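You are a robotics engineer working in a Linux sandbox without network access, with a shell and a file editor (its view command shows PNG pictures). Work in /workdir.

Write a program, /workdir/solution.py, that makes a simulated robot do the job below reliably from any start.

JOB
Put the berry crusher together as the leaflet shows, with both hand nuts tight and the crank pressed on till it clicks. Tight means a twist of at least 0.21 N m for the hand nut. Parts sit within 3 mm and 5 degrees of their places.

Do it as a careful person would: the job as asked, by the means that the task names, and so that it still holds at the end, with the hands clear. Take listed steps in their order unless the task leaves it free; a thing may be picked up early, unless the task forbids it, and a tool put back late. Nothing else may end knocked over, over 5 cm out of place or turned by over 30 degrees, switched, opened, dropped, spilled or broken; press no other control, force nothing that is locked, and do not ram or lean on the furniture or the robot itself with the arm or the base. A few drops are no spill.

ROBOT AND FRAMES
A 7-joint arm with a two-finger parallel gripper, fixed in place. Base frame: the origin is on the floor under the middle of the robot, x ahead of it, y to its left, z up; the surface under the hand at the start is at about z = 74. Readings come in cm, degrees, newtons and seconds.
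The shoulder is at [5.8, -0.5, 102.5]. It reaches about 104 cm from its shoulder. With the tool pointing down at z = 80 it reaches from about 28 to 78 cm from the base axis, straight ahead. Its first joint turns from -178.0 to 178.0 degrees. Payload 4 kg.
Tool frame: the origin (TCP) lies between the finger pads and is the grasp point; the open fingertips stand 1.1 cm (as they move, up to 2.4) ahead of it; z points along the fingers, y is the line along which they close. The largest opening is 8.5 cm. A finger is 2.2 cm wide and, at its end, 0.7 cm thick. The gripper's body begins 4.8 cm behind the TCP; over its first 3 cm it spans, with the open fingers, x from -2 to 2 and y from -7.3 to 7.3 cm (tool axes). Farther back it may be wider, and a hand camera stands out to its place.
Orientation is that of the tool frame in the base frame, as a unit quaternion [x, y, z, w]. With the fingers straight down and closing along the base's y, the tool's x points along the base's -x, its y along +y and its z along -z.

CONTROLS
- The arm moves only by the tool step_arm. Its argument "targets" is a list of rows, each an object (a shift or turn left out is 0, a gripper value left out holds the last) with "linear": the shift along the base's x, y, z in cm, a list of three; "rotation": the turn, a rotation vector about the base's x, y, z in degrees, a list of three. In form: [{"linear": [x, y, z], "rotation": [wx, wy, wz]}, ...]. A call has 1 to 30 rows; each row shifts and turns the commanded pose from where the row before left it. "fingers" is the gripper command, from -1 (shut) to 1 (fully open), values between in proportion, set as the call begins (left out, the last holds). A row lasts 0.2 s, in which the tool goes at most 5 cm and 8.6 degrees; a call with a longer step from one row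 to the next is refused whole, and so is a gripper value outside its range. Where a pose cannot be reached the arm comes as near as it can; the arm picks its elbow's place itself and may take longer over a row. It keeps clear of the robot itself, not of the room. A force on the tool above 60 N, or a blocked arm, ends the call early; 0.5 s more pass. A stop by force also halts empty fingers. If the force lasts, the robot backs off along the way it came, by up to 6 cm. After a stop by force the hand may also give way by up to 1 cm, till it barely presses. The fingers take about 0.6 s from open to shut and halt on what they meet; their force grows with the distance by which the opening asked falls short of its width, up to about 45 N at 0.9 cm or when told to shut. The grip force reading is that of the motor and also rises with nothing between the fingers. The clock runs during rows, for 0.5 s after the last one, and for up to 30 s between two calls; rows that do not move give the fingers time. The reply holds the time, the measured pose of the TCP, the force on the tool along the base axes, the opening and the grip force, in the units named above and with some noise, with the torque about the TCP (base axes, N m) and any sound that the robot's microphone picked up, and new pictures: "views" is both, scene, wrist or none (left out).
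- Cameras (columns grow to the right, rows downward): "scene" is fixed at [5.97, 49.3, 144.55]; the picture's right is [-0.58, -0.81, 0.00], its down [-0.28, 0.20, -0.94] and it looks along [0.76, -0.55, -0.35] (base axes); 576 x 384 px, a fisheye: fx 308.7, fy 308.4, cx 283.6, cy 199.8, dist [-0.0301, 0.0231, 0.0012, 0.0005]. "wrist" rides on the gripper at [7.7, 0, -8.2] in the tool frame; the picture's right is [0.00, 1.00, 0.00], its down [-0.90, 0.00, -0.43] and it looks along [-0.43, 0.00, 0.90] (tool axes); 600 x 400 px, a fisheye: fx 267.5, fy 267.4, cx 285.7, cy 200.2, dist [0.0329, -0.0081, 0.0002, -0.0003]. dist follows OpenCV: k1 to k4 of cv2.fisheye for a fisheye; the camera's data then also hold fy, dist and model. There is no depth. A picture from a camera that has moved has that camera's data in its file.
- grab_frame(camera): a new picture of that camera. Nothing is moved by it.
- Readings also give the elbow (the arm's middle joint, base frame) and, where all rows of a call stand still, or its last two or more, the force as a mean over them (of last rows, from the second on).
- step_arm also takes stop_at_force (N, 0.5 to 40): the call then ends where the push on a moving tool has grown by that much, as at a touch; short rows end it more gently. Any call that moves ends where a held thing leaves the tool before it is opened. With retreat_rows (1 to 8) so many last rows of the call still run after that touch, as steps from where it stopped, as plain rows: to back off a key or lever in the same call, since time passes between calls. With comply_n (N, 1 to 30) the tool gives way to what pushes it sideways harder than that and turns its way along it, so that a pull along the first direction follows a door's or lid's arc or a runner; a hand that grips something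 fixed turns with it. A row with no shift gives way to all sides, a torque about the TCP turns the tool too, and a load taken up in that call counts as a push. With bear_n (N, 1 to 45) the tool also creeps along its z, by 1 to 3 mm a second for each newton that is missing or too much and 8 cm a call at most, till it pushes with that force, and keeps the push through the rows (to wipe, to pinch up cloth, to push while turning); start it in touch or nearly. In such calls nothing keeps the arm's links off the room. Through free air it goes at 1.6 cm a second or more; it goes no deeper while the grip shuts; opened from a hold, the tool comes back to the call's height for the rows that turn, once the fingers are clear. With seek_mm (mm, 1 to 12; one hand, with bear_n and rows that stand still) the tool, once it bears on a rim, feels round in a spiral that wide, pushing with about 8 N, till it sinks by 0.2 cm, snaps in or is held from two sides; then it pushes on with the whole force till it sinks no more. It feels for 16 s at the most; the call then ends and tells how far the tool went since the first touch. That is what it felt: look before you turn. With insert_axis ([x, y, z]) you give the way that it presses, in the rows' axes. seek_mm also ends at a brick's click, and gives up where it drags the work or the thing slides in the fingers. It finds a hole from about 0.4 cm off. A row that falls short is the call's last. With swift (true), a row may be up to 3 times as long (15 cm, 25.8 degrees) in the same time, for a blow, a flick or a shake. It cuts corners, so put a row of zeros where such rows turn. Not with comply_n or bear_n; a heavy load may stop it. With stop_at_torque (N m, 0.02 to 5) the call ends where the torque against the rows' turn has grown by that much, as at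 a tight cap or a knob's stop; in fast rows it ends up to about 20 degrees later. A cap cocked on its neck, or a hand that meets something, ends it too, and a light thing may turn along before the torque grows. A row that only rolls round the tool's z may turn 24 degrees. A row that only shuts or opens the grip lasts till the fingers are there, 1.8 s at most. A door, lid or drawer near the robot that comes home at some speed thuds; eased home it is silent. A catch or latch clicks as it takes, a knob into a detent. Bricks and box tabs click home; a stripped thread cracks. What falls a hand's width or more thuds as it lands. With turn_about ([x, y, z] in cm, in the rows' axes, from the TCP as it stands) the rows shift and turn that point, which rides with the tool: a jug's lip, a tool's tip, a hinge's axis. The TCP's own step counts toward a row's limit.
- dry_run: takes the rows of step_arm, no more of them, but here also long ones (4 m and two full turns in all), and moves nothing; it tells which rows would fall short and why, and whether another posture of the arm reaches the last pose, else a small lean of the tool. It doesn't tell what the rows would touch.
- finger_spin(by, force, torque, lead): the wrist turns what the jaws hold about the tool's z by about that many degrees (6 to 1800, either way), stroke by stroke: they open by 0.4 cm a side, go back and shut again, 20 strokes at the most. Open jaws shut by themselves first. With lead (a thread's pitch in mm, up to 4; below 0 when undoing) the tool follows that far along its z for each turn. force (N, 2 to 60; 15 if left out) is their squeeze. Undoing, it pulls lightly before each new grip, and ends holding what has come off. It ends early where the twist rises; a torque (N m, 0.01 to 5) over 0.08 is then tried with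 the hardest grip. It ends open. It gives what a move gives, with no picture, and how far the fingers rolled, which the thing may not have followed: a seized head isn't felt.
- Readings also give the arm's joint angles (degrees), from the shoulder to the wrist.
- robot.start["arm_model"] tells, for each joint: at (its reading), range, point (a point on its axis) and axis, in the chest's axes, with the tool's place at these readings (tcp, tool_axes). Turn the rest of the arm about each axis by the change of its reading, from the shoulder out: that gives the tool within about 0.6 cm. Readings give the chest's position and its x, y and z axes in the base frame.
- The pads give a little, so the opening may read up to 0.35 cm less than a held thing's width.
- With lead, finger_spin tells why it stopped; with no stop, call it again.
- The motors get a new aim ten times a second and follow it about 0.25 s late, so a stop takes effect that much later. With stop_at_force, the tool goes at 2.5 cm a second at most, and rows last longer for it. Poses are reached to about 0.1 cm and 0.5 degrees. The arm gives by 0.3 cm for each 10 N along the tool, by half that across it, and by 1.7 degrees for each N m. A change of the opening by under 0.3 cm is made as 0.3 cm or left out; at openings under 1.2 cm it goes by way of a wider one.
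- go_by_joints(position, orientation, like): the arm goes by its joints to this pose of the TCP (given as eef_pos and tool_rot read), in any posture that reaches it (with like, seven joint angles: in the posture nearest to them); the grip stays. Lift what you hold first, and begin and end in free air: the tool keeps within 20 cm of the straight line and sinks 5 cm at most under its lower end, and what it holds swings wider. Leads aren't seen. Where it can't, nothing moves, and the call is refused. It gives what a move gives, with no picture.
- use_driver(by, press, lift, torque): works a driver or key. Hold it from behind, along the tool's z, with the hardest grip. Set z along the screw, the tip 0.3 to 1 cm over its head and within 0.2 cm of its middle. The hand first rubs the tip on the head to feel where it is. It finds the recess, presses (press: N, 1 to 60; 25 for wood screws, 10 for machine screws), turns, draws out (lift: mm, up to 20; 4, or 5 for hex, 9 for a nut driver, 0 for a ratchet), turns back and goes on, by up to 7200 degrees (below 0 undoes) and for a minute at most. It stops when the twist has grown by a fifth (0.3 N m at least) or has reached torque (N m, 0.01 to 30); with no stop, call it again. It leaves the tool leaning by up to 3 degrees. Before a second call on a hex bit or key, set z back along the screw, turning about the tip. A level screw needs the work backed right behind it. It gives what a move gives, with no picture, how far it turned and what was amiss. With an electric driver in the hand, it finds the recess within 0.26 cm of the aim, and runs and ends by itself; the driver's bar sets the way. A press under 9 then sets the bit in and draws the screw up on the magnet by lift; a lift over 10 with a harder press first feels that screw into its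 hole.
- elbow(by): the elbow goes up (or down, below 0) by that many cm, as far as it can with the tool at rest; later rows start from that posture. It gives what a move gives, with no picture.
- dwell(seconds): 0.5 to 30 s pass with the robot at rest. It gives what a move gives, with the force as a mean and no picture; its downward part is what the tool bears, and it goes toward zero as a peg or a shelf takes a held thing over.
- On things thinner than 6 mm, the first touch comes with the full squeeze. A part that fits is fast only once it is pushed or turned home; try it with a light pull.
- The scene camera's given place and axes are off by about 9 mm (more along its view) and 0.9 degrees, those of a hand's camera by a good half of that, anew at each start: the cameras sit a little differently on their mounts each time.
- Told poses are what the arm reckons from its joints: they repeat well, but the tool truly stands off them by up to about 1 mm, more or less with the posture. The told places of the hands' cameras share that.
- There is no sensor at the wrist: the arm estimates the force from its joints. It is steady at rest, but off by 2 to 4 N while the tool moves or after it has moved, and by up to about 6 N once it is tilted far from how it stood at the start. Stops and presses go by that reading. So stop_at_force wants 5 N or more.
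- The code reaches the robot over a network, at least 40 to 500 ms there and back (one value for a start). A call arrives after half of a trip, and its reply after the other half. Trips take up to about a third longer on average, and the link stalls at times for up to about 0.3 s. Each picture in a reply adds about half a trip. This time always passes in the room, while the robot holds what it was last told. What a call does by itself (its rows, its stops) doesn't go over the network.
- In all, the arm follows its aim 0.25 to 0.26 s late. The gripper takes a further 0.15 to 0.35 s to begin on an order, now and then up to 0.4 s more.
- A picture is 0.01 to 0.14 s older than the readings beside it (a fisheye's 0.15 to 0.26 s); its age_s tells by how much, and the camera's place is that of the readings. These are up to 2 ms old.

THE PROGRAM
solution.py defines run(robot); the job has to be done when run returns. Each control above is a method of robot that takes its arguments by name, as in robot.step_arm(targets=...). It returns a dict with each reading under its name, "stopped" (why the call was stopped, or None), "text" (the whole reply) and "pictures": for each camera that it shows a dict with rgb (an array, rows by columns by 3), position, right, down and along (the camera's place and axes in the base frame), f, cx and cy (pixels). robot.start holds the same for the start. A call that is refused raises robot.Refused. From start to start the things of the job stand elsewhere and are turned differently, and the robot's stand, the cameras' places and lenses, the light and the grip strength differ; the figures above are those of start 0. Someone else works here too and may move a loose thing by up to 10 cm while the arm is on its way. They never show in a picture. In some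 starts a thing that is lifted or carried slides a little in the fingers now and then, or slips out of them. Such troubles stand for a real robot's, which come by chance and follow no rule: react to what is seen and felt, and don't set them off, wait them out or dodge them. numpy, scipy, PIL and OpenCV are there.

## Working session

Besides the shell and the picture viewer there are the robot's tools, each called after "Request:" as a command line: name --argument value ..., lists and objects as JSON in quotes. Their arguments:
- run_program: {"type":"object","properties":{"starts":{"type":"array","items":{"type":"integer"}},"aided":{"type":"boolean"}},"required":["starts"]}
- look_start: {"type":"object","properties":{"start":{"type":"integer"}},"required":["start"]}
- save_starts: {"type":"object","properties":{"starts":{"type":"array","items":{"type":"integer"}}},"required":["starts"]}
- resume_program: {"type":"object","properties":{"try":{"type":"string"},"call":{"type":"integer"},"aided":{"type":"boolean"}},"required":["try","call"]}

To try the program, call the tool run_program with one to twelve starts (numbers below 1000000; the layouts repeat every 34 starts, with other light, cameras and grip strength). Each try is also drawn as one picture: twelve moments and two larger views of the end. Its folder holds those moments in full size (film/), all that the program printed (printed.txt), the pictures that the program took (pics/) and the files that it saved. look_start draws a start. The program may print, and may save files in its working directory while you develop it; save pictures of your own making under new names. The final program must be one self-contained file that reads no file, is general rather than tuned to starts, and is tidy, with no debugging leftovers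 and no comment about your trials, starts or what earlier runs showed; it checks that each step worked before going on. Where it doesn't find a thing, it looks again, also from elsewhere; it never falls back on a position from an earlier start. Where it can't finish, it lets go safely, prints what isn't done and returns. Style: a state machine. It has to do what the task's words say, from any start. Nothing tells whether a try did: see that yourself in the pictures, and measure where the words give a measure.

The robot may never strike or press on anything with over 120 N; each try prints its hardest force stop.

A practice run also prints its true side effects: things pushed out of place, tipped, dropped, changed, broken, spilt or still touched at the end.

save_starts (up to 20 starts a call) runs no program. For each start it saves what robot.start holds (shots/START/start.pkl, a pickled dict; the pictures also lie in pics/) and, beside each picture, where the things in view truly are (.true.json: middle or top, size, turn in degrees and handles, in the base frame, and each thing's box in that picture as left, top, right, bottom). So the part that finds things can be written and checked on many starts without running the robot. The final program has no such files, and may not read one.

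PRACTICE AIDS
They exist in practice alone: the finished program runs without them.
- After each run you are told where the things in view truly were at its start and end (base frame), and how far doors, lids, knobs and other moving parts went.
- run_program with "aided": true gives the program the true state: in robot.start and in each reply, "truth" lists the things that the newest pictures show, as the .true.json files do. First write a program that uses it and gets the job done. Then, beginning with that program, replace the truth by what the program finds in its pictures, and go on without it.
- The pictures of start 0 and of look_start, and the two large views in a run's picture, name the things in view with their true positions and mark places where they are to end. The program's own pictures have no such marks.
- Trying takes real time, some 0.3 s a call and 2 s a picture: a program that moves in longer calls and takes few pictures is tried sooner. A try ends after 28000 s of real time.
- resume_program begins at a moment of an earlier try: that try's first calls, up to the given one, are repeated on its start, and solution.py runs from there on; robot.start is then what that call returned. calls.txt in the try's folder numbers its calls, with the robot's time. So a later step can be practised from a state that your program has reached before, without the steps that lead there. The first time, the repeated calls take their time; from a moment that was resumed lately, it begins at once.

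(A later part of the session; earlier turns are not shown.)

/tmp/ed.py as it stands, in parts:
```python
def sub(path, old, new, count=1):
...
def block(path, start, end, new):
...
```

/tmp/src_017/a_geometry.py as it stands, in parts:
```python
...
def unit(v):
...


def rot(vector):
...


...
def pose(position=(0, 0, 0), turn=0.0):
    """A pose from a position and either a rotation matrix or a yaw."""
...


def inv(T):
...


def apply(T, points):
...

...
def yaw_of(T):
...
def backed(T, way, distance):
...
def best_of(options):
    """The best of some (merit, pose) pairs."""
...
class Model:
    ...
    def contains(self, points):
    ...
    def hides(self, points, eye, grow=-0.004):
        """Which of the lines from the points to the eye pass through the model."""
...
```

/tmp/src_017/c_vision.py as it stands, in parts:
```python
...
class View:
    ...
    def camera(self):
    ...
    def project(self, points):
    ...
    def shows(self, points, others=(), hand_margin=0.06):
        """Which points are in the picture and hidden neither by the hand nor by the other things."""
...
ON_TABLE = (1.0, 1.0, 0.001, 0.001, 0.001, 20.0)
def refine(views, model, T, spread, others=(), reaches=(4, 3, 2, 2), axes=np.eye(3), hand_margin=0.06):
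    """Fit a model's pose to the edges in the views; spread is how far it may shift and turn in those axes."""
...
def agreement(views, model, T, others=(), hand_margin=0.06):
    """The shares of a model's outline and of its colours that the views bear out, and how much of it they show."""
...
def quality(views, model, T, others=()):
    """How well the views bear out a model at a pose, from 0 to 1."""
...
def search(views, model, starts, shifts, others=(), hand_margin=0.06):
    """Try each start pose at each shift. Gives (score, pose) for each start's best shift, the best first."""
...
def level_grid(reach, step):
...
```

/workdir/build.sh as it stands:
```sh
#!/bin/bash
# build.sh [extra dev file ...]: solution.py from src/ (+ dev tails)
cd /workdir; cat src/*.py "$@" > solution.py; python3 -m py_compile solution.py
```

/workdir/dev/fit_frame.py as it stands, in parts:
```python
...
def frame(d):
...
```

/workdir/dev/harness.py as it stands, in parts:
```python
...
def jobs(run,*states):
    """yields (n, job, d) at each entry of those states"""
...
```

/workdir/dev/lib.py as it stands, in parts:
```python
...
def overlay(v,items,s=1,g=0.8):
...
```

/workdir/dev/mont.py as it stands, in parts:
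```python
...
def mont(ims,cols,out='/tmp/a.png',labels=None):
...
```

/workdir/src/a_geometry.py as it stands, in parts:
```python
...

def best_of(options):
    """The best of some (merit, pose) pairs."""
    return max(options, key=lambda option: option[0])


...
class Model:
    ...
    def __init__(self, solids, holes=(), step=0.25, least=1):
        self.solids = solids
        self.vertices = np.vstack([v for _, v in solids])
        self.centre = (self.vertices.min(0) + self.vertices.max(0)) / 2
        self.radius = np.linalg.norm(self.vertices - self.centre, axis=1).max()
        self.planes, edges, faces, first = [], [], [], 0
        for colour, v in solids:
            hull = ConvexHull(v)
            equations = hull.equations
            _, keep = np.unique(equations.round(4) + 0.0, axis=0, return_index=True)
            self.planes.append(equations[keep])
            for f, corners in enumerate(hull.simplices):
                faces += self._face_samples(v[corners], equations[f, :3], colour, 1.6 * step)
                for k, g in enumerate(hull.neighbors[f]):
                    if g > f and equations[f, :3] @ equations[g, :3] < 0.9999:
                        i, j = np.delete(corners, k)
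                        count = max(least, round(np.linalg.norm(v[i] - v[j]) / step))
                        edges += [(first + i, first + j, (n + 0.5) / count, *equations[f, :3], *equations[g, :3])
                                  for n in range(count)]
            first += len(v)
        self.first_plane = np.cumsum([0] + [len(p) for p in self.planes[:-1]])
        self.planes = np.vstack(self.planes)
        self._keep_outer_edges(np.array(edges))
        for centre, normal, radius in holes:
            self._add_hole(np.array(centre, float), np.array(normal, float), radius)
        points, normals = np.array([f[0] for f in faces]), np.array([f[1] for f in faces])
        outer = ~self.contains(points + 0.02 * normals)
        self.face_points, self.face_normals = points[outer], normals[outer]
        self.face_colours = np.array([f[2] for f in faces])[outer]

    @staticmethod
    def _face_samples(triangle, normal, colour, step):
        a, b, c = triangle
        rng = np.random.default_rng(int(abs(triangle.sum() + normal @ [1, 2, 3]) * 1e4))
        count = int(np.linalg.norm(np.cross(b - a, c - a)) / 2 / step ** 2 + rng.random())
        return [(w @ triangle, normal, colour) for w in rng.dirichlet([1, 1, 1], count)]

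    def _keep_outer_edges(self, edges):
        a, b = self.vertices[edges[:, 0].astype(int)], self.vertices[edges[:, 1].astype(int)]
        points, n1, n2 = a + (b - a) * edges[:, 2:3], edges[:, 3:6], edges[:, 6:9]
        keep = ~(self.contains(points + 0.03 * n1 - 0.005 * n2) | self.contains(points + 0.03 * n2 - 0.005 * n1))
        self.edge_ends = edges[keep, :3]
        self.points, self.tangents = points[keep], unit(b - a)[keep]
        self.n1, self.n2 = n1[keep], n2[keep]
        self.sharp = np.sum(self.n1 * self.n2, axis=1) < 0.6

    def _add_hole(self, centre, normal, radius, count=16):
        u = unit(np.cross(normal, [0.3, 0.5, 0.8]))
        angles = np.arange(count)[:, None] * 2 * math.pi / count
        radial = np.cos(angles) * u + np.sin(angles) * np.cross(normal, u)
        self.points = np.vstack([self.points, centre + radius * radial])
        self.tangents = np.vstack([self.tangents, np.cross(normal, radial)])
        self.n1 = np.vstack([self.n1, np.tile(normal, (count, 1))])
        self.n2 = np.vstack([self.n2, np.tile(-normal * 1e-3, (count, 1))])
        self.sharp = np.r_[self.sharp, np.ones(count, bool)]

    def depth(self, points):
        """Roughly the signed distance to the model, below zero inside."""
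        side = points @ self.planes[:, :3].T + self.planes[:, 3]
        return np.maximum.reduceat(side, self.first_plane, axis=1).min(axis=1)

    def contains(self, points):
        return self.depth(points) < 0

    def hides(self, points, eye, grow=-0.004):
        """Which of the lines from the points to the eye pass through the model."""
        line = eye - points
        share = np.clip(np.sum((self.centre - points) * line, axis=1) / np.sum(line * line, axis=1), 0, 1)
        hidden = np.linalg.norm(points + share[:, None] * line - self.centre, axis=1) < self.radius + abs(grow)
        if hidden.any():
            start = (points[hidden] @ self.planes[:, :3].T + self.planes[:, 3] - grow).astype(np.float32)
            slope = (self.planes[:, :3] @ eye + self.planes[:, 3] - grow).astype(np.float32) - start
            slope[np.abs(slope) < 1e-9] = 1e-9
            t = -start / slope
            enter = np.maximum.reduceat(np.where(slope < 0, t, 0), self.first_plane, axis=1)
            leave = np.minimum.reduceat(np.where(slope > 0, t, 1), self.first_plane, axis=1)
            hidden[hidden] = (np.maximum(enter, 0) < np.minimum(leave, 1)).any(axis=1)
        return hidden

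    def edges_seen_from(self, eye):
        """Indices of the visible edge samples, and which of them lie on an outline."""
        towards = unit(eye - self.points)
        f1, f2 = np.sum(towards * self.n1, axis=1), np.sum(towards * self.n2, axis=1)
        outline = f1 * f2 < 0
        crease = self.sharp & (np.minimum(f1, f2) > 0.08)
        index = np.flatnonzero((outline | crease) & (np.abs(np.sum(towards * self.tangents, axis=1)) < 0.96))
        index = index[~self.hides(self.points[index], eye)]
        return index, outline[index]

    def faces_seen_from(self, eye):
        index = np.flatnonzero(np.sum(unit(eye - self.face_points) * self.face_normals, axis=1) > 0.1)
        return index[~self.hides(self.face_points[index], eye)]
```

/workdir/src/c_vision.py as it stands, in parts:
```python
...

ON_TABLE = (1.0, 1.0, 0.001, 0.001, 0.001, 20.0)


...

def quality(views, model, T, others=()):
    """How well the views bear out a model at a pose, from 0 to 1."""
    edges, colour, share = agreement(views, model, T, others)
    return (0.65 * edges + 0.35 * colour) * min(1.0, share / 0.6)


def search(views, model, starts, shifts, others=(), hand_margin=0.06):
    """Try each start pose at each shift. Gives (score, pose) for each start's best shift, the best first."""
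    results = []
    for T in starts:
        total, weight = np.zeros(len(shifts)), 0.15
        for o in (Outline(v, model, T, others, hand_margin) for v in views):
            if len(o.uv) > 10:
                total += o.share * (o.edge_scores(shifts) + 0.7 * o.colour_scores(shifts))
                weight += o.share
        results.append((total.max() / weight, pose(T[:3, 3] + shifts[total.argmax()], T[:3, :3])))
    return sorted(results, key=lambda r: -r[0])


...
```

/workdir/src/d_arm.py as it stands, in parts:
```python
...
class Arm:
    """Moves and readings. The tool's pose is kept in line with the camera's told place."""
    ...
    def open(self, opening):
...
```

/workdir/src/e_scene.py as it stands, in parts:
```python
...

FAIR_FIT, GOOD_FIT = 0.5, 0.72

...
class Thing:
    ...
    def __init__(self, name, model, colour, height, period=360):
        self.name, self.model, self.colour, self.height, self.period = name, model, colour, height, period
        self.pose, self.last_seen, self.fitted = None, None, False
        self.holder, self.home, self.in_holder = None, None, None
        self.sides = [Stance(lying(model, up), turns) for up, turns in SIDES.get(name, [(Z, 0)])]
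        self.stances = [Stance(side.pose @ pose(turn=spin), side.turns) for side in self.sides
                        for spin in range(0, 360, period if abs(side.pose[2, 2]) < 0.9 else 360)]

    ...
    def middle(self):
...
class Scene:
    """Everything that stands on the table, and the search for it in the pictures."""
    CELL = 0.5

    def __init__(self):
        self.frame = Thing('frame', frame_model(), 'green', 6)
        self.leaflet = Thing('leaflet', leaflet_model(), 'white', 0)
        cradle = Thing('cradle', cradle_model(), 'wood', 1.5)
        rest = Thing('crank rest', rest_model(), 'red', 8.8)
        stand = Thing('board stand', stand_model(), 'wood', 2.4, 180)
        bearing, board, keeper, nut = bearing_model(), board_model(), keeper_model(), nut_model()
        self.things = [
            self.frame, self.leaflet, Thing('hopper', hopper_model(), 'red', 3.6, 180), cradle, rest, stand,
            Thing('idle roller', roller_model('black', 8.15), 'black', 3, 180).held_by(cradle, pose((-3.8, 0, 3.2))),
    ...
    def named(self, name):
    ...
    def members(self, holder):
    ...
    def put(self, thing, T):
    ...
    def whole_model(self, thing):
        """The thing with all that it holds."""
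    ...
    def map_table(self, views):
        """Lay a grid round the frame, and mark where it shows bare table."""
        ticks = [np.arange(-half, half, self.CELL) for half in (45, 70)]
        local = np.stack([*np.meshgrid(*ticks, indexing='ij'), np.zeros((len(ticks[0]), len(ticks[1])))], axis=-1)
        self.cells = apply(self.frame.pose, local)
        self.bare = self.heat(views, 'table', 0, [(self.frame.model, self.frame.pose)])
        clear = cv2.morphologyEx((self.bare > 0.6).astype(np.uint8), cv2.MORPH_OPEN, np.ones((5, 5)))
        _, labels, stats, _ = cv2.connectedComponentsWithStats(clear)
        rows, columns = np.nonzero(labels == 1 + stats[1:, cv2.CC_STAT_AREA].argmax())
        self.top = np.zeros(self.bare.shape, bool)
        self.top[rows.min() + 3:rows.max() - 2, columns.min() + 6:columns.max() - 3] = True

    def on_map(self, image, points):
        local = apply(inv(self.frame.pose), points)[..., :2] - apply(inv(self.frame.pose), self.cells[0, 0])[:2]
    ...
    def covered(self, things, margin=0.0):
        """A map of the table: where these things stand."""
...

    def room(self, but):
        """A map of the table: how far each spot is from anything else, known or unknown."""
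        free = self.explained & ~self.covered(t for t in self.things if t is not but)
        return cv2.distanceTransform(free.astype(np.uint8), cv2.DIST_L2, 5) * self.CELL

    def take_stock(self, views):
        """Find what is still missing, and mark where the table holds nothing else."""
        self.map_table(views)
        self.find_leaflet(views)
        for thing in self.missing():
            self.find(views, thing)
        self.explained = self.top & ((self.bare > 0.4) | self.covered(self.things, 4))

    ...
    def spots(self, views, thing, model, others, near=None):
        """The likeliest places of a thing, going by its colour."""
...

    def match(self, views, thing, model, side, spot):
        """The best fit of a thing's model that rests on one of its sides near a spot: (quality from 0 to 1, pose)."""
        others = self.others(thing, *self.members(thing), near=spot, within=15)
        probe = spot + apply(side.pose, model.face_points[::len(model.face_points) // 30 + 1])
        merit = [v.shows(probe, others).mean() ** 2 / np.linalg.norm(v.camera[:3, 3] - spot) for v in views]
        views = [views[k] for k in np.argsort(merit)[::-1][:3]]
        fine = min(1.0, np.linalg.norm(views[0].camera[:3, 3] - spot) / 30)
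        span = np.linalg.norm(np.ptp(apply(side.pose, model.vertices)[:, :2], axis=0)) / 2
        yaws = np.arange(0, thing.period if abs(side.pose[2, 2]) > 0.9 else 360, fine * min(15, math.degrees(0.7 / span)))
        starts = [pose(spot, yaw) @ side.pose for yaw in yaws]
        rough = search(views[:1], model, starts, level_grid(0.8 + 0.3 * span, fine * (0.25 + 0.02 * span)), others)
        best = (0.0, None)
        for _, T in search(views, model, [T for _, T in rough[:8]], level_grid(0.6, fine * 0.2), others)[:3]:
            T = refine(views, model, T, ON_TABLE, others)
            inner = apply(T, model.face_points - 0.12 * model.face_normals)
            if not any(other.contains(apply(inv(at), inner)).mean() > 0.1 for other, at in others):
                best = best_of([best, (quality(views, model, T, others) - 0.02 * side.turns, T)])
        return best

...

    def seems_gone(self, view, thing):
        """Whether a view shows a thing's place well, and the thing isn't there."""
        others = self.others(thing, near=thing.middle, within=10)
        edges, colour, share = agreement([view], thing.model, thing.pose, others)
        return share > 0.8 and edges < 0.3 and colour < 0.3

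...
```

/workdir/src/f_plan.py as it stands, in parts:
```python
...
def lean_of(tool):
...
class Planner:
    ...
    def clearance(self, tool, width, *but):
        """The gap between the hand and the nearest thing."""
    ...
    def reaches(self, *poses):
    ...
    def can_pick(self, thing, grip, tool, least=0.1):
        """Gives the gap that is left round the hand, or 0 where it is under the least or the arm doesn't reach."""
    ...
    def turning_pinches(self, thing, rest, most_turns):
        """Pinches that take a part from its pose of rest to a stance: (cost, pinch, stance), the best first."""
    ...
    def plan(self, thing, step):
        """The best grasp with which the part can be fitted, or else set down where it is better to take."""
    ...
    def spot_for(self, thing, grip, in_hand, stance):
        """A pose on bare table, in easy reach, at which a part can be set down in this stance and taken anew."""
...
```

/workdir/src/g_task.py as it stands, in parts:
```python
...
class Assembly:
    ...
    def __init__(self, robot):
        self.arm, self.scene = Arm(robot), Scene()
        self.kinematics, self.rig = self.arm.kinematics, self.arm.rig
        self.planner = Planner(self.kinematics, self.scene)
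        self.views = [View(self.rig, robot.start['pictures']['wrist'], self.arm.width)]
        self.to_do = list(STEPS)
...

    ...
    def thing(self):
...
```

View /tmp/a.png

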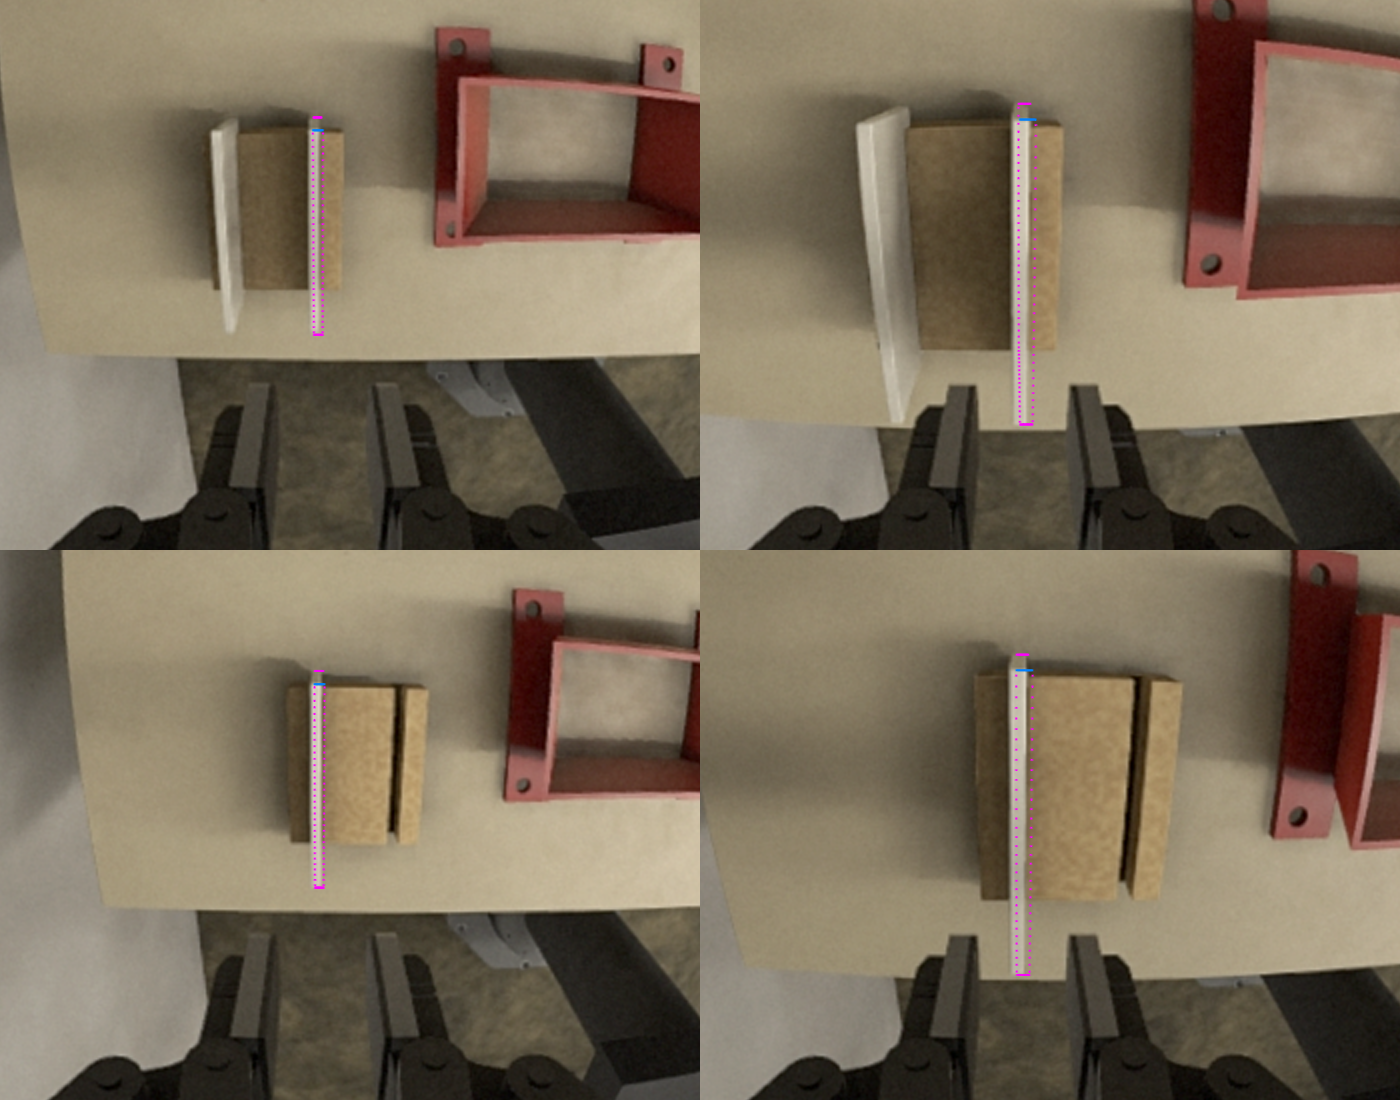

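```bash
cd /workdir; dev/lg 019_start45 48 90 | cut -c1-200; python3 dev/show.py 019_start45 53 57 59 61 63 65 -o
```

```text
 q 0.76 [57.67 13.67 75.74] 159.7
 #52 {fingers: -1.0} 1 z 77.64 F [-2.91, -0.65, 2.67] Tz 0.03 w 2.0 g 35.7 |
 gripped [-0.06 0. -0.02] [0. 0. 0.] w 2.0 [0.81 0.53 0.44]
 #55 {views: wrist} 20 z 90.81 F [-1.2, 0.2, 0.0] Tz 0.01 w 0.0 g 25.8 | stopped in row 4: the held thing left the too
> dropped #55 t=179 bearing
> look_for #56 t=181 bearing
 found None last [57.71 13.66 88.89] cpu 1.2
> look_for #58 t=192 bearing
 found None last [57.71 13.66 88.89] cpu 1.0
> look_for #60 t=203 bearing
 found None last [57.71 13.66 88.89] cpu 1.2
> look_for #65 t=222 bearing
 found (array([56.31, 17.06, 75.74]), array([ 0., -0., 1.]), 44) last [57.71 13.66 88.89] cpu 2.5
> examine #72 t=248 bearing
 found (array([56.26, 17.06, 75.59]), array([-0., 1., 0.]), 42) last [57.71 13.66 88.89] cpu 1.7
> choose #75 t=268 bearing
> look_for #75 t=268 bearing
 found (array([56.55, 16.27, 75.74]), array([-0., 0., 1.]), 46) last [56.26 17.06 75.59] cpu 1.4
> examine #78 t=283 bearing
 found (array([56.4 , 17.23, 75.72]), array([-0., -0., 1.]), 46) last [56.26 17.06 75.59] cpu 1.9
> choose #83 t=306 bearing
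> look_for #83 t=306 bearing
 found None last [56.4 17.23 75.72] cpu 1.2
> look_for #87 t=326 bearing
 found None last [56.4 17.23 75.72] cpu 0.3
> look_for #89 t=336 bearing
 found None last [56.4 17.23 75.72] cpu 2.4
```

View /tmp/a.png

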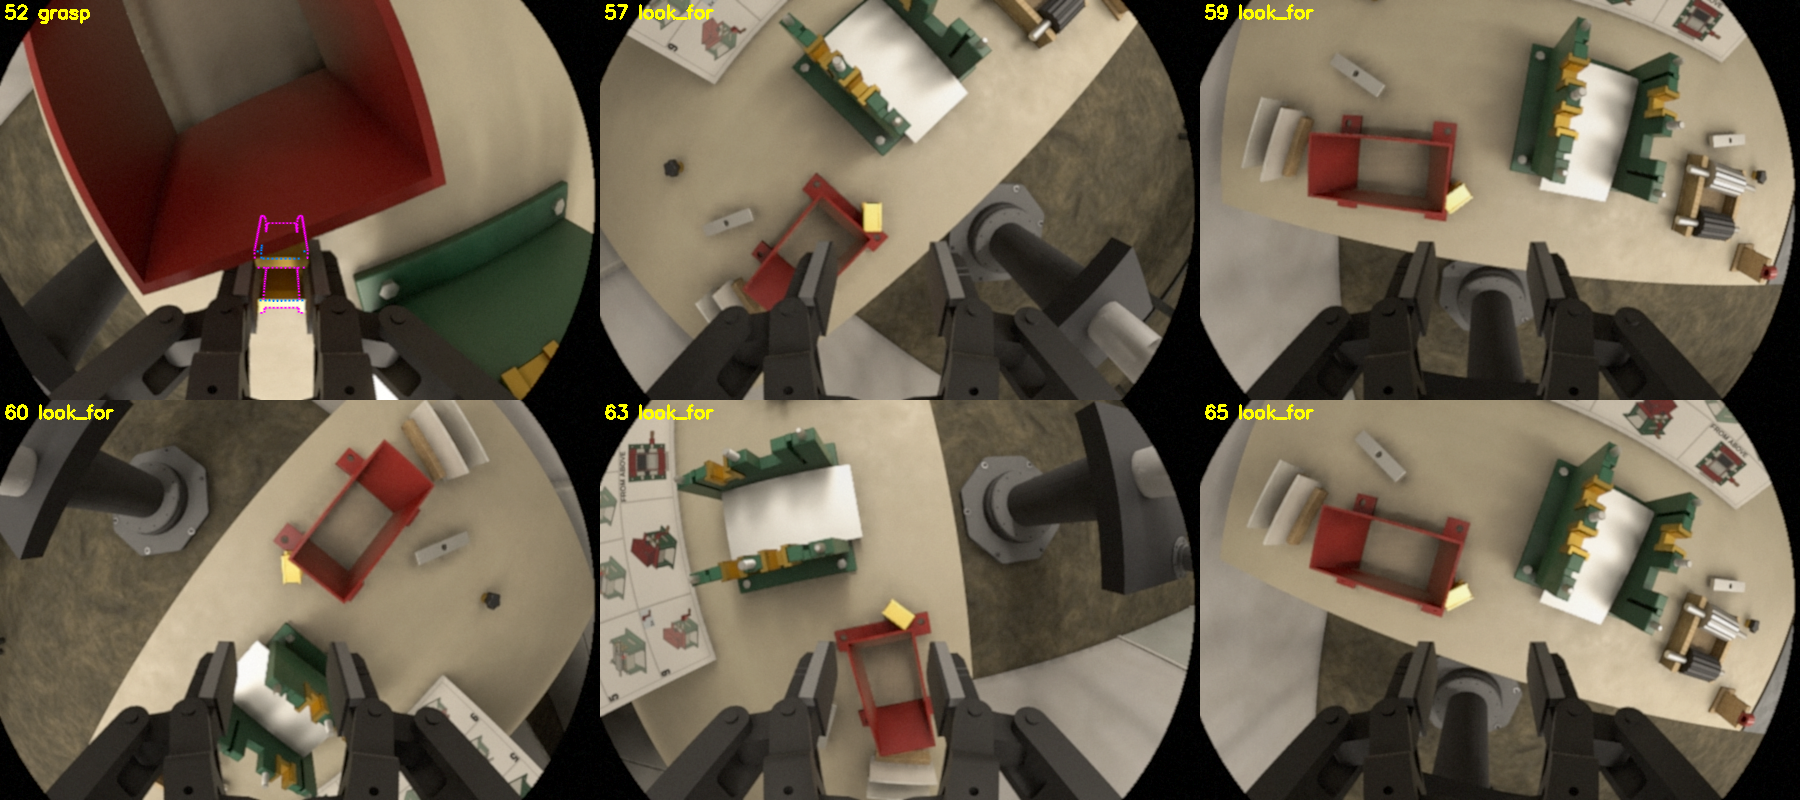

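```bash
cd /workdir; cat > /tmp/t2.py <<'E'
exec(open('/workdir/dev/harness.py').read())
import time
ims=[]
for n,job,d in jobs('019_start45','examine'):
    t=job.lost; sc=job.scene
    views=[]
    k=1
    while d['log'][job.pic+k]['state']=='examine': views.append(job.pics(k)); k+=1
    print(n,len(views))
    others=sc.others(t,near=t.middle,within=10)
    spot=np.r_[t.middle[:2],job.table_z]
    res=[]
    t0=time.time()
    for side in t.sides:
        q,T=sc.match(views,t,t.model,side,spot)
        if T is None: print('none'); continue
        T2=refine(views,t.model,T,(1,1,1,20,20,20),others,reaches=(8,6,5,4,3,2,2))
        print(side.pose[2,:3].round(1),'%.2f'%q,'%.2f'%quality(views,t.model,T2,others),T2[2,:3].round(2),apply(T2,t.model.centre).round(2))
        res.append((quality(views,t.model,T2,others),T2))
    print(time.time()-t0)
    T=best_of(res)[1]
    if n<75:
        for v in views:
            uv=(v.project(t.middle)*3).astype(int); im=overlay(v,[(t.model,T)],3); ims.append(im[max(0,uv[1]-250):uv[1]+250,uv[0]-300:uv[0]+300])
        np.save('/tmp/T45.npy',T)
mont(ims,3)
E
python3 /tmp/t2.py
```

```text
72 3
[0. 0. 1.] 0.50 0.61 [0.26 0.15 0.95] [56.27 17.49 75.67]
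none
[0. 1. 0.] 0.52 0.65 [ 0.17  0.97 -0.2 ] [56.41 17.   75.9 ]
[ 0.  0. -1.] 0.46 0.52 [-0.07  0.1  -0.99] [56.22 17.54 75.76]
1.760084629058838
78 3
[0. 0. 1.] 0.50 0.54 [ 0.17 -0.03  0.99] [56.47 17.1  75.55]
none
[0. 1. 0.] 0.48 0.67 [ 0.17  0.97 -0.18] [56.42 16.99 75.92]
[ 0.  0. -1.] 0.45 0.60 [-0.2   0.2  -0.96] [56.46 16.78 75.91]
1.83614182472229
```

View /tmp/a.png

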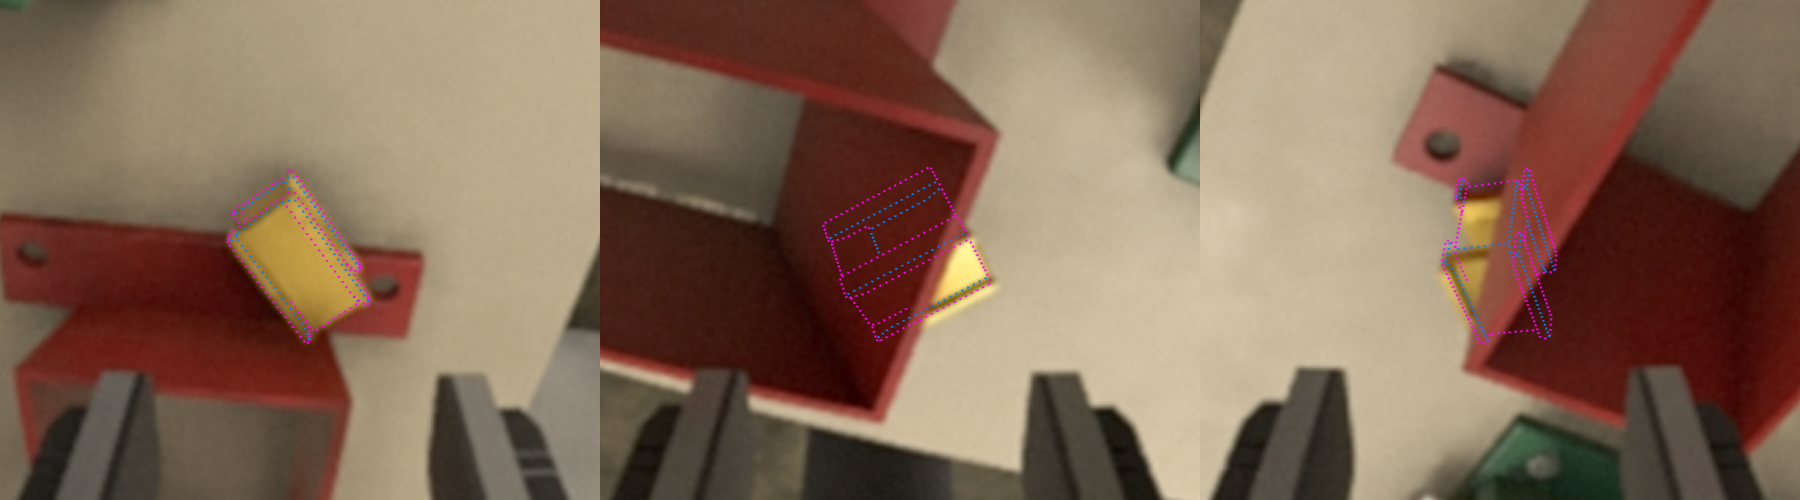

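```bash
cd /workdir; dev/lg 019_start37 134 165 | cut -c1-220; dev/lg 019_start44 170 190 | cut -c1-200;  python3 dev/show.py 019_start37 139 140 142 144 148 150 -o
```

```text
 #134 {fingers: -1.0} 1 z 77.48 F [-1.0, 0.32, 2.46] Tz 0.01 w 1.8 g 42.1 |
 gripped [-0.05 0.01 -0.05] [-0. -0. 0.2] w 1.8 [0.91 0.84 0.78]
 hold slid False [ 0. -0. -0.] [ 0. -0. 0.] [0.9 0.81 0.78] was 0.90
 frame_here [-0.03 0.14 0.02] [ 0. -0. 0.1] off [ 0.04 0.06 -0.04] [ 0.1 -0.1 -0.2]
 #138 {saf: 16} 11 z 87.80 F [-1.1, 0.9, 5.9] Tz -0.05 w 1.8 g 41.3 |
 left 0.03 off [ 0.07 0. -0.03] [ 0.1 -0. -0. ]
 seated 0.89 [-0.1 0. -0. ] [-0.1 -0. 0.5] proud 0.86 at 0.6
> choose #140 t=431 keeper
> look_for #140 t=431 keeper
 found None last [100.88 18.28 74.97] cpu 0.3
> look_for #142 t=440 keeper
 found None last [100.88 18.28 74.97] cpu 0.3
> look_for #144 t=449 keeper
 found None last [100.88 18.28 74.97] cpu 0.3
> look_for #149 t=467 keeper
 found (array([66.36, 28.24, 74.92]), array([-0., -0., 1.]), 2) last [100.88 18.28 74.97] cpu 2.1
> examine #158 t=493 keeper
 found (array([66.26, 28.27, 74.95]), array([ 0., -0., 1.]), -178) last [100.88 18.28 74.97] cpu 1.9
> choose #161 t=515 keeper
 at [66.26 28.27 74.95] final True lean 0/0 cpu 0.0
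 q 0.94 [66.2 28.11 74.95] -178.3
 hold slid False [0. 0. 0.] [-0. -0. 0.] [0.77 0.91 0.92] was 0.77
 frame_here [-0.04 -0.02 -0. ] [-0. 0. 0.] off [-0.13 0.09 -0.31] [-0.1 -0.1 0.4]
 #173 {saf: 16} 9 z 89.71 F [-0.9, -0.7, -2.3] Tz 0.13 w 4.28 g 37.9 | stopped in row 7: forceg
 #174 {saf: 16} 19 z 89.66 F [-3.2, -2.4, -2.3] Tz -0.09 w 4.28 g 37.4 | stopped in row 13: force
 #175 {bear_n: 12, seek_mm: 5, insert_axis: [-0.00016005696861173447, 0.0011860109608401385, -0.9999992838796281]} 3 z 89.07 F [-1.57, -2.41, 3.7] Tz 0.06 w 4.28 g 37.7 | stopped in row 3: it sank and
 #176 {saf: 16} 11 z 89.04 F [-0.6, -3.3, -1.8] Tz 0.18 w 4.28 g 37.5 | stopped in row 9: forceg
 left 3.61 off [-0.68 0.32 -3.61] [-5.7 0.1 1.4]
> unjam #176 t=605 idle roller
 hold slid False [-0. -0. 0.] [ 0. -0. 0.] [0.77 0.89 0.92] was 0.77
 frame_here [-0.03 0.03 -0.01] [-0. 0. 0.] off [ 0.01 -0.02 0.07] [ 0.3 0.1 -0.5]
 #179 {saf: 16} 8 z 87.51 F [-0.7, 0.5, -1.7] Tz 0.17 w 4.28 g 37.8 |
 left 2.11 off [-0.02 -0.07 -2.11] [ 0.2 0.2 -0.1]
 seated 0.84 [ 0.03 -0.06 -0. ] [ 0. -0. 0.2] proud 0.61 at 0.6
> choose #181 t=617 drive roller
 at [ 66.43 -25.14 77.2 ] final True lean 0/0 cpu 0.2
 q 0.80 [ 66.32 -25.04 77.2 ] 4.0
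 #186 {fingers: -1.0} 1 z 78.87 F [1.48, 0.37, -1.26] Tz 0.29 w 4.28 g 37.8 |
 gripped [-0.01 0.02 -0.03] [-0. -0. 0.3] w 4.28 [0.67 0.6 0.87]
 hold slid True [-0. 0. 0.12] [-0. 0. 0.] [0.81 0.73 0.92] was 0.72
 frame_here [-0.01 -0.03 -0. ] [-0. 0. 0.] off [-0.02 0.01 0.08] [ 0.2 0.2 -0.3]
 #190 {saf: 16} 8 z 87.26 F [0.6, -0.8, -4.4] Tz 0.11 w 4.28 g 37.8 |
 left 2.01 off [ 0.01 0.02 -2.01] [-0.1 -0.3 0.2]
```

View /tmp/a.png

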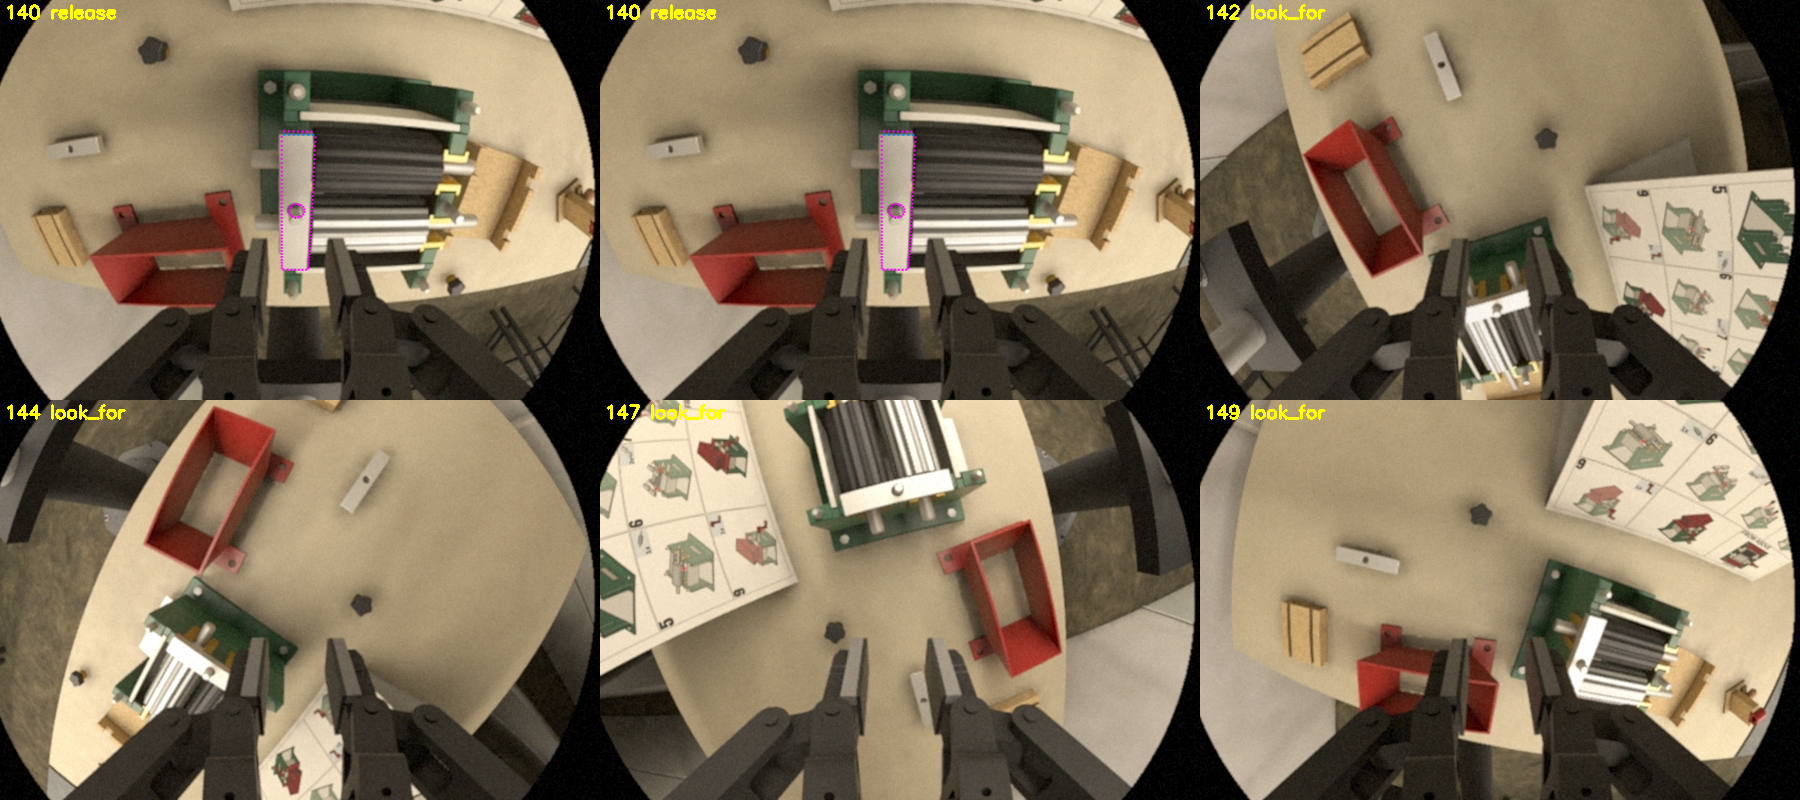

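```bash
cd /workdir; cp -r src /tmp/src_019; cat > /tmp/t3.py <<'E'
exec(open('/workdir/dev/harness.py').read())
import time
for n,job,d in jobs('019_start45','examine'):
    t=job.lost; sc=job.scene; t.pose=np.load('/tmp/T45.npy'); P=job.planner
    rest=inv(P.table)@t.pose
    t0=time.time(); opts=P.turning_pinches(t,rest,2); print(len(opts),time.time()-t0)
    rows=[]
    for cost,p,st in opts:
        tool=t.pose@p.tool
        gap=min(P.clearance(T,p.grip.opening,t) for T in (tool,backed(tool,tool[:3,2],2.5),backed(tool,tool[:3,2],6)))
        rows.append((gap,cost,p.grip.across,lean_of(tool),P.reaches(tool),st.turns,P.can_pick(t,p.grip,tool),tool[:3,2]))
    for r in sorted(rows,key=lambda r:-r[0])[:12]: print('%.2f %.0f'%r[:2],r[2],'%.0f'%r[3],r[4:6],'%.2f'%r[6],r[7].round(2))
    print(P.plan(t,job.step)[0])
    h=sc.named('hopper')[0]
    t0=time.time(); opts=P.turning_pinches(h,inv(P.table)@h.pose,0); print(len(opts))
    for cost,p,st in opts[:2]:
        g=P.spot_for(h,p.grip,inv(p.aligned),st); print(P.can_pick(h,p.grip,h.pose@p.tool),h.pose[:3,3],yaw_of(h.pose),None if g is None else (g[:3,3],yaw_of(g)),time.time()-t0)
    break
for n,job,d in jobs('019_start37','choose'):
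    sc=job.scene
    for t in sc.named('keeper'): print(t.middle,quality(job.views,t.model,t.pose,sc.others(t)))
    break
E
python3 /tmp/t3.py
```

```text
451 0.4083981513977051
0.49 311 [0. 0. 1.] 49 (False, 1) 0.00 [ 0.3   0.69 -0.66]
0.43 290 [0. 0. 1.] 54 (False, 1) 0.00 [ 0.41  0.69 -0.59]
0.38 312 [0. 0. 1.] 55 (False, 1) 0.00 [ 0.35  0.74 -0.58]
0.29 288 [0. 0. 1.] 48 (False, 1) 0.00 [ 0.36  0.65 -0.67]
0.26 307 [0. 0. 1.] 55 (False, 1) 0.00 [ 0.35  0.74 -0.58]
0.25 268 [0. 0. 1.] 53 (False, 1) 0.00 [ 0.47  0.64 -0.61]
0.25 283 [0. 0. 1.] 31 (True, 1) 0.25 [ 0.15  0.5  -0.85]
0.25 283 [0. 0. 1.] 31 (True, 1) 0.25 [ 0.15  0.5  -0.85]
0.24 301 [0. 0. 1.] 49 (False, 1) 0.00 [ 0.3   0.69 -0.66]
0.23 302 [0. 0. 1.] 49 (False, 1) 0.00 [ 0.3   0.69 -0.66]
0.23 289 [0. 0. 1.] 37 (False, 1) 0.00 [ 0.2   0.57 -0.8 ]
0.23 289 [0. 0. 1.] 37 (False, 1) 0.00 [ 0.2   0.57 -0.8 ]
302.65158576682614
38
inf [58.628 25.833 74.06 ] 92.40491029818057 (array([57.608, 29.021, 74.057]), -90.661887703683) 0.0763845443725586
inf [58.628 25.833 74.06 ] 92.40491029818057 (array([57.608, 29.021, 74.057]), 89.33811229631704) 0.09333992004394531
[ 48.964 -29.696  74.948] 0.671353918414956
[100.881  18.28   74.973] 0.6157295468539643
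```

```bash
cd /workdir; cat dev/ed.py; cat > /tmp/e1.py <<'E'
exec(open('/workdir/dev/ed.py').read())
# vision: free spread, quality's share
sub(C,"ON_TABLE = (1.0, 1.0, 0.001, 0.001, 0.001, 20.0)\n","ON_TABLE, FREE = (1.0, 1.0, 0.001, 0.001, 0.001, 20.0), (1.0, 1.0, 1.0, 20.0, 20.0, 20.0)\n")
block(C,"def quality(","def search(",'''def quality(views, model, T, others=(), enough_seen=0.6):
    """How well the views bear out a model at a pose, from 0 to 1."""
    edges, colour, share = agreement(views, model, T, others)
    return (0.65 * edges + 0.35 * colour) * min(1.0, share / enough_seen)


''')
sub(E,"FAIR_FIT, GOOD_FIT = 0.5, 0.72","FAINT_FIT, FAIR_FIT, GOOD_FIT = 0.33, 0.5, 0.72")
sub(E,"self.pose, self.last_seen, self.fitted = None, None, False","self.pose, self.last_seen, self.false_trails, self.fitted = None, None, [], False")
sub(E,"""    CELL = 0.5

    def __init__(self):
""","""    CELL, REACH = 0.5, 90.0

    def __init__(self, shoulder):
        self.shoulder = shoulder
""")
sub(E,"""        self.top[rows.min() + 3:rows.max() - 2, columns.min() + 6:columns.max() - 3] = True
""","""        self.top[rows.min() + 3:rows.max() - 2, columns.min() + 6:columns.max() - 3] = True
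        self.top &= np.linalg.norm((self.cells - self.shoulder)[..., :2], axis=2) < self.REACH
""")
block(E,"    def room(self, but)","    def take_stock",'''    def room(self, but, clear_of=None):
        """A map of the table: how far each spot is from anything else, known or unknown."""
        free = self.explained & ~self.covered(t for t in self.things if t is not but)
        if clear_of:
            free &= ~self.covered([clear_of], 3)
        return cv2.distanceTransform(free.astype(np.uint8), cv2.DIST_L2, 5) * self.CELL

''')
block(E,"    def match(self","    def seems_gone",'''    @staticmethod
    def best_views(views, probe, others):
        """The three views that show these points best."""
        merit = [v.shows(probe, others).mean() ** 2 / np.linalg.norm(v.camera[:3, 3] - probe[0]) for v in views]
        return [views[k] for k in np.argsort(merit)[::-1][:3]]

    @staticmethod
    def overlap(model, T, others):
        """The greatest share of a model that lies inside one of the others."""
        inner = apply(T, model.face_points - 0.12 * model.face_normals)
        return max([other.contains(apply(inv(at), inner)).mean() for other, at in others], default=0.0)

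    def match(self, views, thing, model, side, spot, most_overlap=0.1):
        """The best fit of a thing's model that rests on one of its sides near a spot: (quality from 0 to 1, pose)."""
        others = self.others(thing, *self.members(thing), near=spot, within=15)
        views = self.best_views(views, spot + apply(side.pose, model.probe), others)
        fine = min(1.0, np.linalg.norm(views[0].camera[:3, 3] - spot) / 30)
        span = np.linalg.norm(np.ptp(apply(side.pose, model.vertices)[:, :2], axis=0)) / 2
        circle = thing.period if abs(side.pose[2, 2]) > 0.9 else 360
        starts = [pose(spot, yaw) @ side.pose for yaw in np.arange(0, circle, fine * min(15, math.degrees(0.7 / span)))]
        rough = search(views[:1], model, starts, level_grid(0.8 + 0.3 * span, fine * (0.25 + 0.02 * span)), others)
        best = (0.0, None)
        for _, T in search(views, model, [T for _, T in rough[:8]], level_grid(0.6, fine * 0.2), others)[:3]:
            T = refine(views, model, T, ON_TABLE, others)
            if self.overlap(model, T, others) < most_overlap:
                best = best_of([best, (quality(views, model, T, others) - 0.02 * side.turns, T)])
        return best

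    def match_leaning(self, views, part, level_fits):
        """The best fit of a part that lies on or against something, in any attitude: (quality, pose)."""
        model, others = part.model, self.others(part, near=part.middle, within=15)
        views = self.best_views(views, apply(part.pose, model.probe), others)
        sight = unit(views[0].camera[:3, 3] - part.middle)
        starts = [pose(part.middle - R @ model.centre, R) for R in Rotation.random(700, 0).as_matrix()]
        rough = search(views[:1], model, starts, level_grid(0.8 + 0.2 * model.radius, 0.2), others)
        fits = [T for _, T in rough[:30]] + level_fits
        for angle, depth, keep in ((12, 2.0, 12), (8, 0.8, 6), (4, 0.4, 4)):
            shifts = np.vstack([level_grid(angle / 30, angle / 60) + sight * d for d in np.linspace(-depth, depth, 13)])
            turns = [rot(axis * angle) for axis in (0 * X, X, Y, Z, -X, -Y, -Z)]
            tried = [search(views, model, [turned_about(T, R, model.centre) for R in turns], shifts, others)[0]
                     for T in fits]
            fits = [T for _, T in sorted(tried, key=lambda fit: -fit[0])[:keep]]
        fits = [refine(views, model, T, FREE, others, reaches=(6, 5, 4, 3, 2, 2)) for T in fits]
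        floor = self.frame.pose[2, 3] - 0.3
        return best_of([(0.0, None)] + [
            (quality(views, model, T, others), T) for T in fits
            if apply(T, model.vertices)[:, 2].min() > floor and self.overlap(model, T, others) < 0.1])

    def find(self, views, thing, near=None, fallen=False):
        """Search the views for one thing; a part that has fallen may lie on any side, or not quite level."""
        model, best = self.whole_model(thing), (FAINT_FIT if fallen else FAIR_FIT, None)
        for spot in self.spots(views, thing, model, self.others(thing, *self.members(thing)), near):
            doubt = 0.15 * sum(np.linalg.norm((spot - trail)[:2]) < model.radius + 1 for trail in thing.false_trails)
            for side in thing.sides if fallen else thing.sides[:1]:
                fit, T = self.match(views, thing, model, side, spot, 0.35 if fallen else 0.1)
                best = best_of([best, (fit - doubt, T)])
            if best[0] > GOOD_FIT:
                break
        self.put(thing, best[1])
        return best[1] is not None

    def settle(self, views, part):
        """Tell from close views how a part lies. Gives False if nothing fits."""
        spot = np.r_[part.middle[:2], self.frame.pose[2, 3]]
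        level = [self.match(views, part, part.model, side, spot) for side in part.sides]
        fit, T = best_of(level)
        if fit < 0.85:
            leaning = self.match_leaning(views, part, [part.pose] + [T for _, T in level if T is not None])
            fit, T = best_of([(fit, T), (leaning[0] - 0.06, leaning[1])])
        if fit < FAIR_FIT:
            part.false_trails.append(spot)
        part.pose = None if fit < FAIR_FIT else T
        return part.pose is not None

    def confirm(self, views, thing, enough):
        """Fit a thing anew near its known pose. Gives False if the views don't show it there well enough."""
        others = self.others(thing, near=thing.middle, within=10)
        T = refine(views, thing.model, thing.pose, ON_TABLE, others, reaches=(3, 2, 2))
        options = [(quality(views, thing.model, T, others, enough_seen=0.3), T)]
        doubt = 0.6 * (1 - options[0][0]) if options[0][0] > enough else 0.07
        starts = [turned_about(thing.pose, rot(Z * yaw), thing.model.centre) for yaw in range(-9, 10, 3)]
        for _, T in search(views, thing.model, starts, level_grid(2, 0.1), others)[:3]:
            T = refine(views, thing.model, T, ON_TABLE, others)
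            options.append((quality(views, thing.model, T, others) - doubt, T))
        fit, T = best_of(options)
        if fit > enough:
            thing.pose = T
        return fit > enough

    def in_sight(self, eye, thing):
        """The share of a thing that nothing else on the table hides from there."""
        points = apply(thing.pose, thing.model.probe)
        hidden = [model.hides(apply(inv(T), points), apply(inv(T), eye))
                  for model, T in self.others(thing, near=thing.middle, within=15)]
        return 1 - np.any(hidden, axis=0).mean()

''')
sub(A,"""def best_of(options):""","""def turned_about(T, turn, point):
    \"\"\"T turned in the outer axes about a point of its own.\"\"\"
    return pose(apply(T, point) - turn @ T[:3, :3] @ point, turn @ T[:3, :3])


def best_of(options):""")
sub(A,"""        self.face_colours = np.array([f[2] for f in faces])[outer]
""","""        self.face_colours = np.array([f[2] for f in faces])[outer]
        self.probe = self.face_points[::len(self.face_points) // 30 + 1]
""")
sub(G,"self.arm, self.scene = Arm(robot), Scene()\n        self.kinematics, self.rig = self.arm.kinematics, self.arm.rig\n","self.arm = Arm(robot)\n        self.kinematics, self.rig = self.arm.kinematics, self.arm.rig\n        self.scene = Scene(self.kinematics.shoulder)\n")
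E
python3 /tmp/e1.py; grep -n "Scene()" dev/*.py; sed -i 's/Scene()/Scene(np.array([5.8,-0.5,102.5]))/' dev/*.py; ./build.sh dev/t_log.py
cat > /tmp/t2.py <<'E'
exec(open('/workdir/dev/harness.py').read())
import time
ims=[]
for run in ['019_start45','019_start44','019_start37','018_start35']:
 for n,job,d in jobs(run,'examine'):
    t=job.lost; sc=job.scene
    views=[]
    k=1
    while job.pic+k<len(d['log']) and d['log'][job.pic+k]['state']=='examine': views.append(job.pics(k)); k+=1
    others=sc.others(t,near=t.middle,within=10)
    spot=np.r_[t.middle[:2],job.table_z]
    level=[sc.match(views,t,t.model,side,spot) for side in t.sides]
    t0=time.time()
    q,T=sc.match_leaning(views,t,[]); t1=time.time()-t0
    q2,T2=sc.match_leaning(views,t,[t.pose]+[T for _,T in level if T is not None])
    ql,Tl=best_of(level)
    f=lambda q,T: 'none' if T is None else '%.2f %s %s'%(q,T[2,:3].round(2),apply(T,t.model.centre).round(2))
    print(run,n,t.name,len(views),'level',f(ql,Tl),'| blind',f(q,T),'| seeded',f(q2,T2),'%.0fs'%t1)
E
python3 /tmp/t2.py
```

```text
def sub(path, old, new, count=1):
    s=open(path).read()
    assert s.count(old)>=1, (path, old[:60])
    open(path,'w').write(s.replace(old,new,count))
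def block(path, start, end, new):
    s=open(path).read(); i=s.index(start); j=s.index(end,i+1)
    open(path,'w').write(s[:i]+new+s[j:])
A,B,C,D,E,F,G=['/workdir/src/'+n+'.py' for n in('a_geometry','b_models','c_vision','d_arm','e_scene','f_plan','g_task')]
L='/workdir/dev/t_log.py'
dev/detect.py:7:    sc=Scene(); sc.frame.pose=d['F']; t0=time.time(); sc.map_table(views); sc.find_leaflet(views)
dev/plan_test.py:5:    sc=Scene(); sc.frame.pose=d['F']; sc.map_table(views)
dev/show.py:9:    sc=Scene()
019_start45 72 bearing 3 level 0.52 [-0.  1.  0.] [56.26 17.06 75.59] | blind 0.73 [-0.18  0.96  0.2 ] [56.44 16.83 76.15] | seeded 0.73 [-0.18  0.96  0.2 ] [56.44 16.83 76.15] 7s
019_start45 78 bearing 3 level 0.50 [-0. -0.  1.] [56.4  17.23 75.72] | blind 0.70 [-0.18 -0.96 -0.21] [56.43 16.84 76.15] | seeded 0.70 [-0.18 -0.96 -0.21] [56.43 16.84 76.15] 7s
019_start44 108 board 3 level 0.67 [ 1.  0. -0.] [70.37 28.53 74.26] | blind 0.75 [-1.    0.02  0.  ] [70.36 28.49 74.4 ] | seeded 0.72 [-1.    0.01 -0.01] [70.36 28.44 74.38] 7s
019_start37 64 bearing 3 level 0.61 [-0.  0.  1.] [75.17 20.57 75.71] | blind 0.63 [-0.02  0.    1.  ] [75.31 20.61 75.87] | seeded 0.63 [-0.02  0.    1.  ] [75.31 20.61 75.87] 9s
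019_start37 158 keeper 3 level 0.60 [ 0. -0.  1.] [66.26 28.27 74.95] | blind 0.77 [-0.04 -0.01  1.  ] [66.23 28.2  75.1 ] | seeded 0.76 [-0.03 -0.01  1.  ] [66.23 28.21 75.1 ] 7s
018_start35 56 bearing 3 level 0.66 [0. 1. 0.] [ 70.35 -17.98  75.65] | blind 0.78 [-0.01 -1.    0.  ] [ 70.38 -17.96  75.74] | seeded 0.78 [-0.01 -1.    0.  ] [ 70.38 -17.96  75.74] 10s
```

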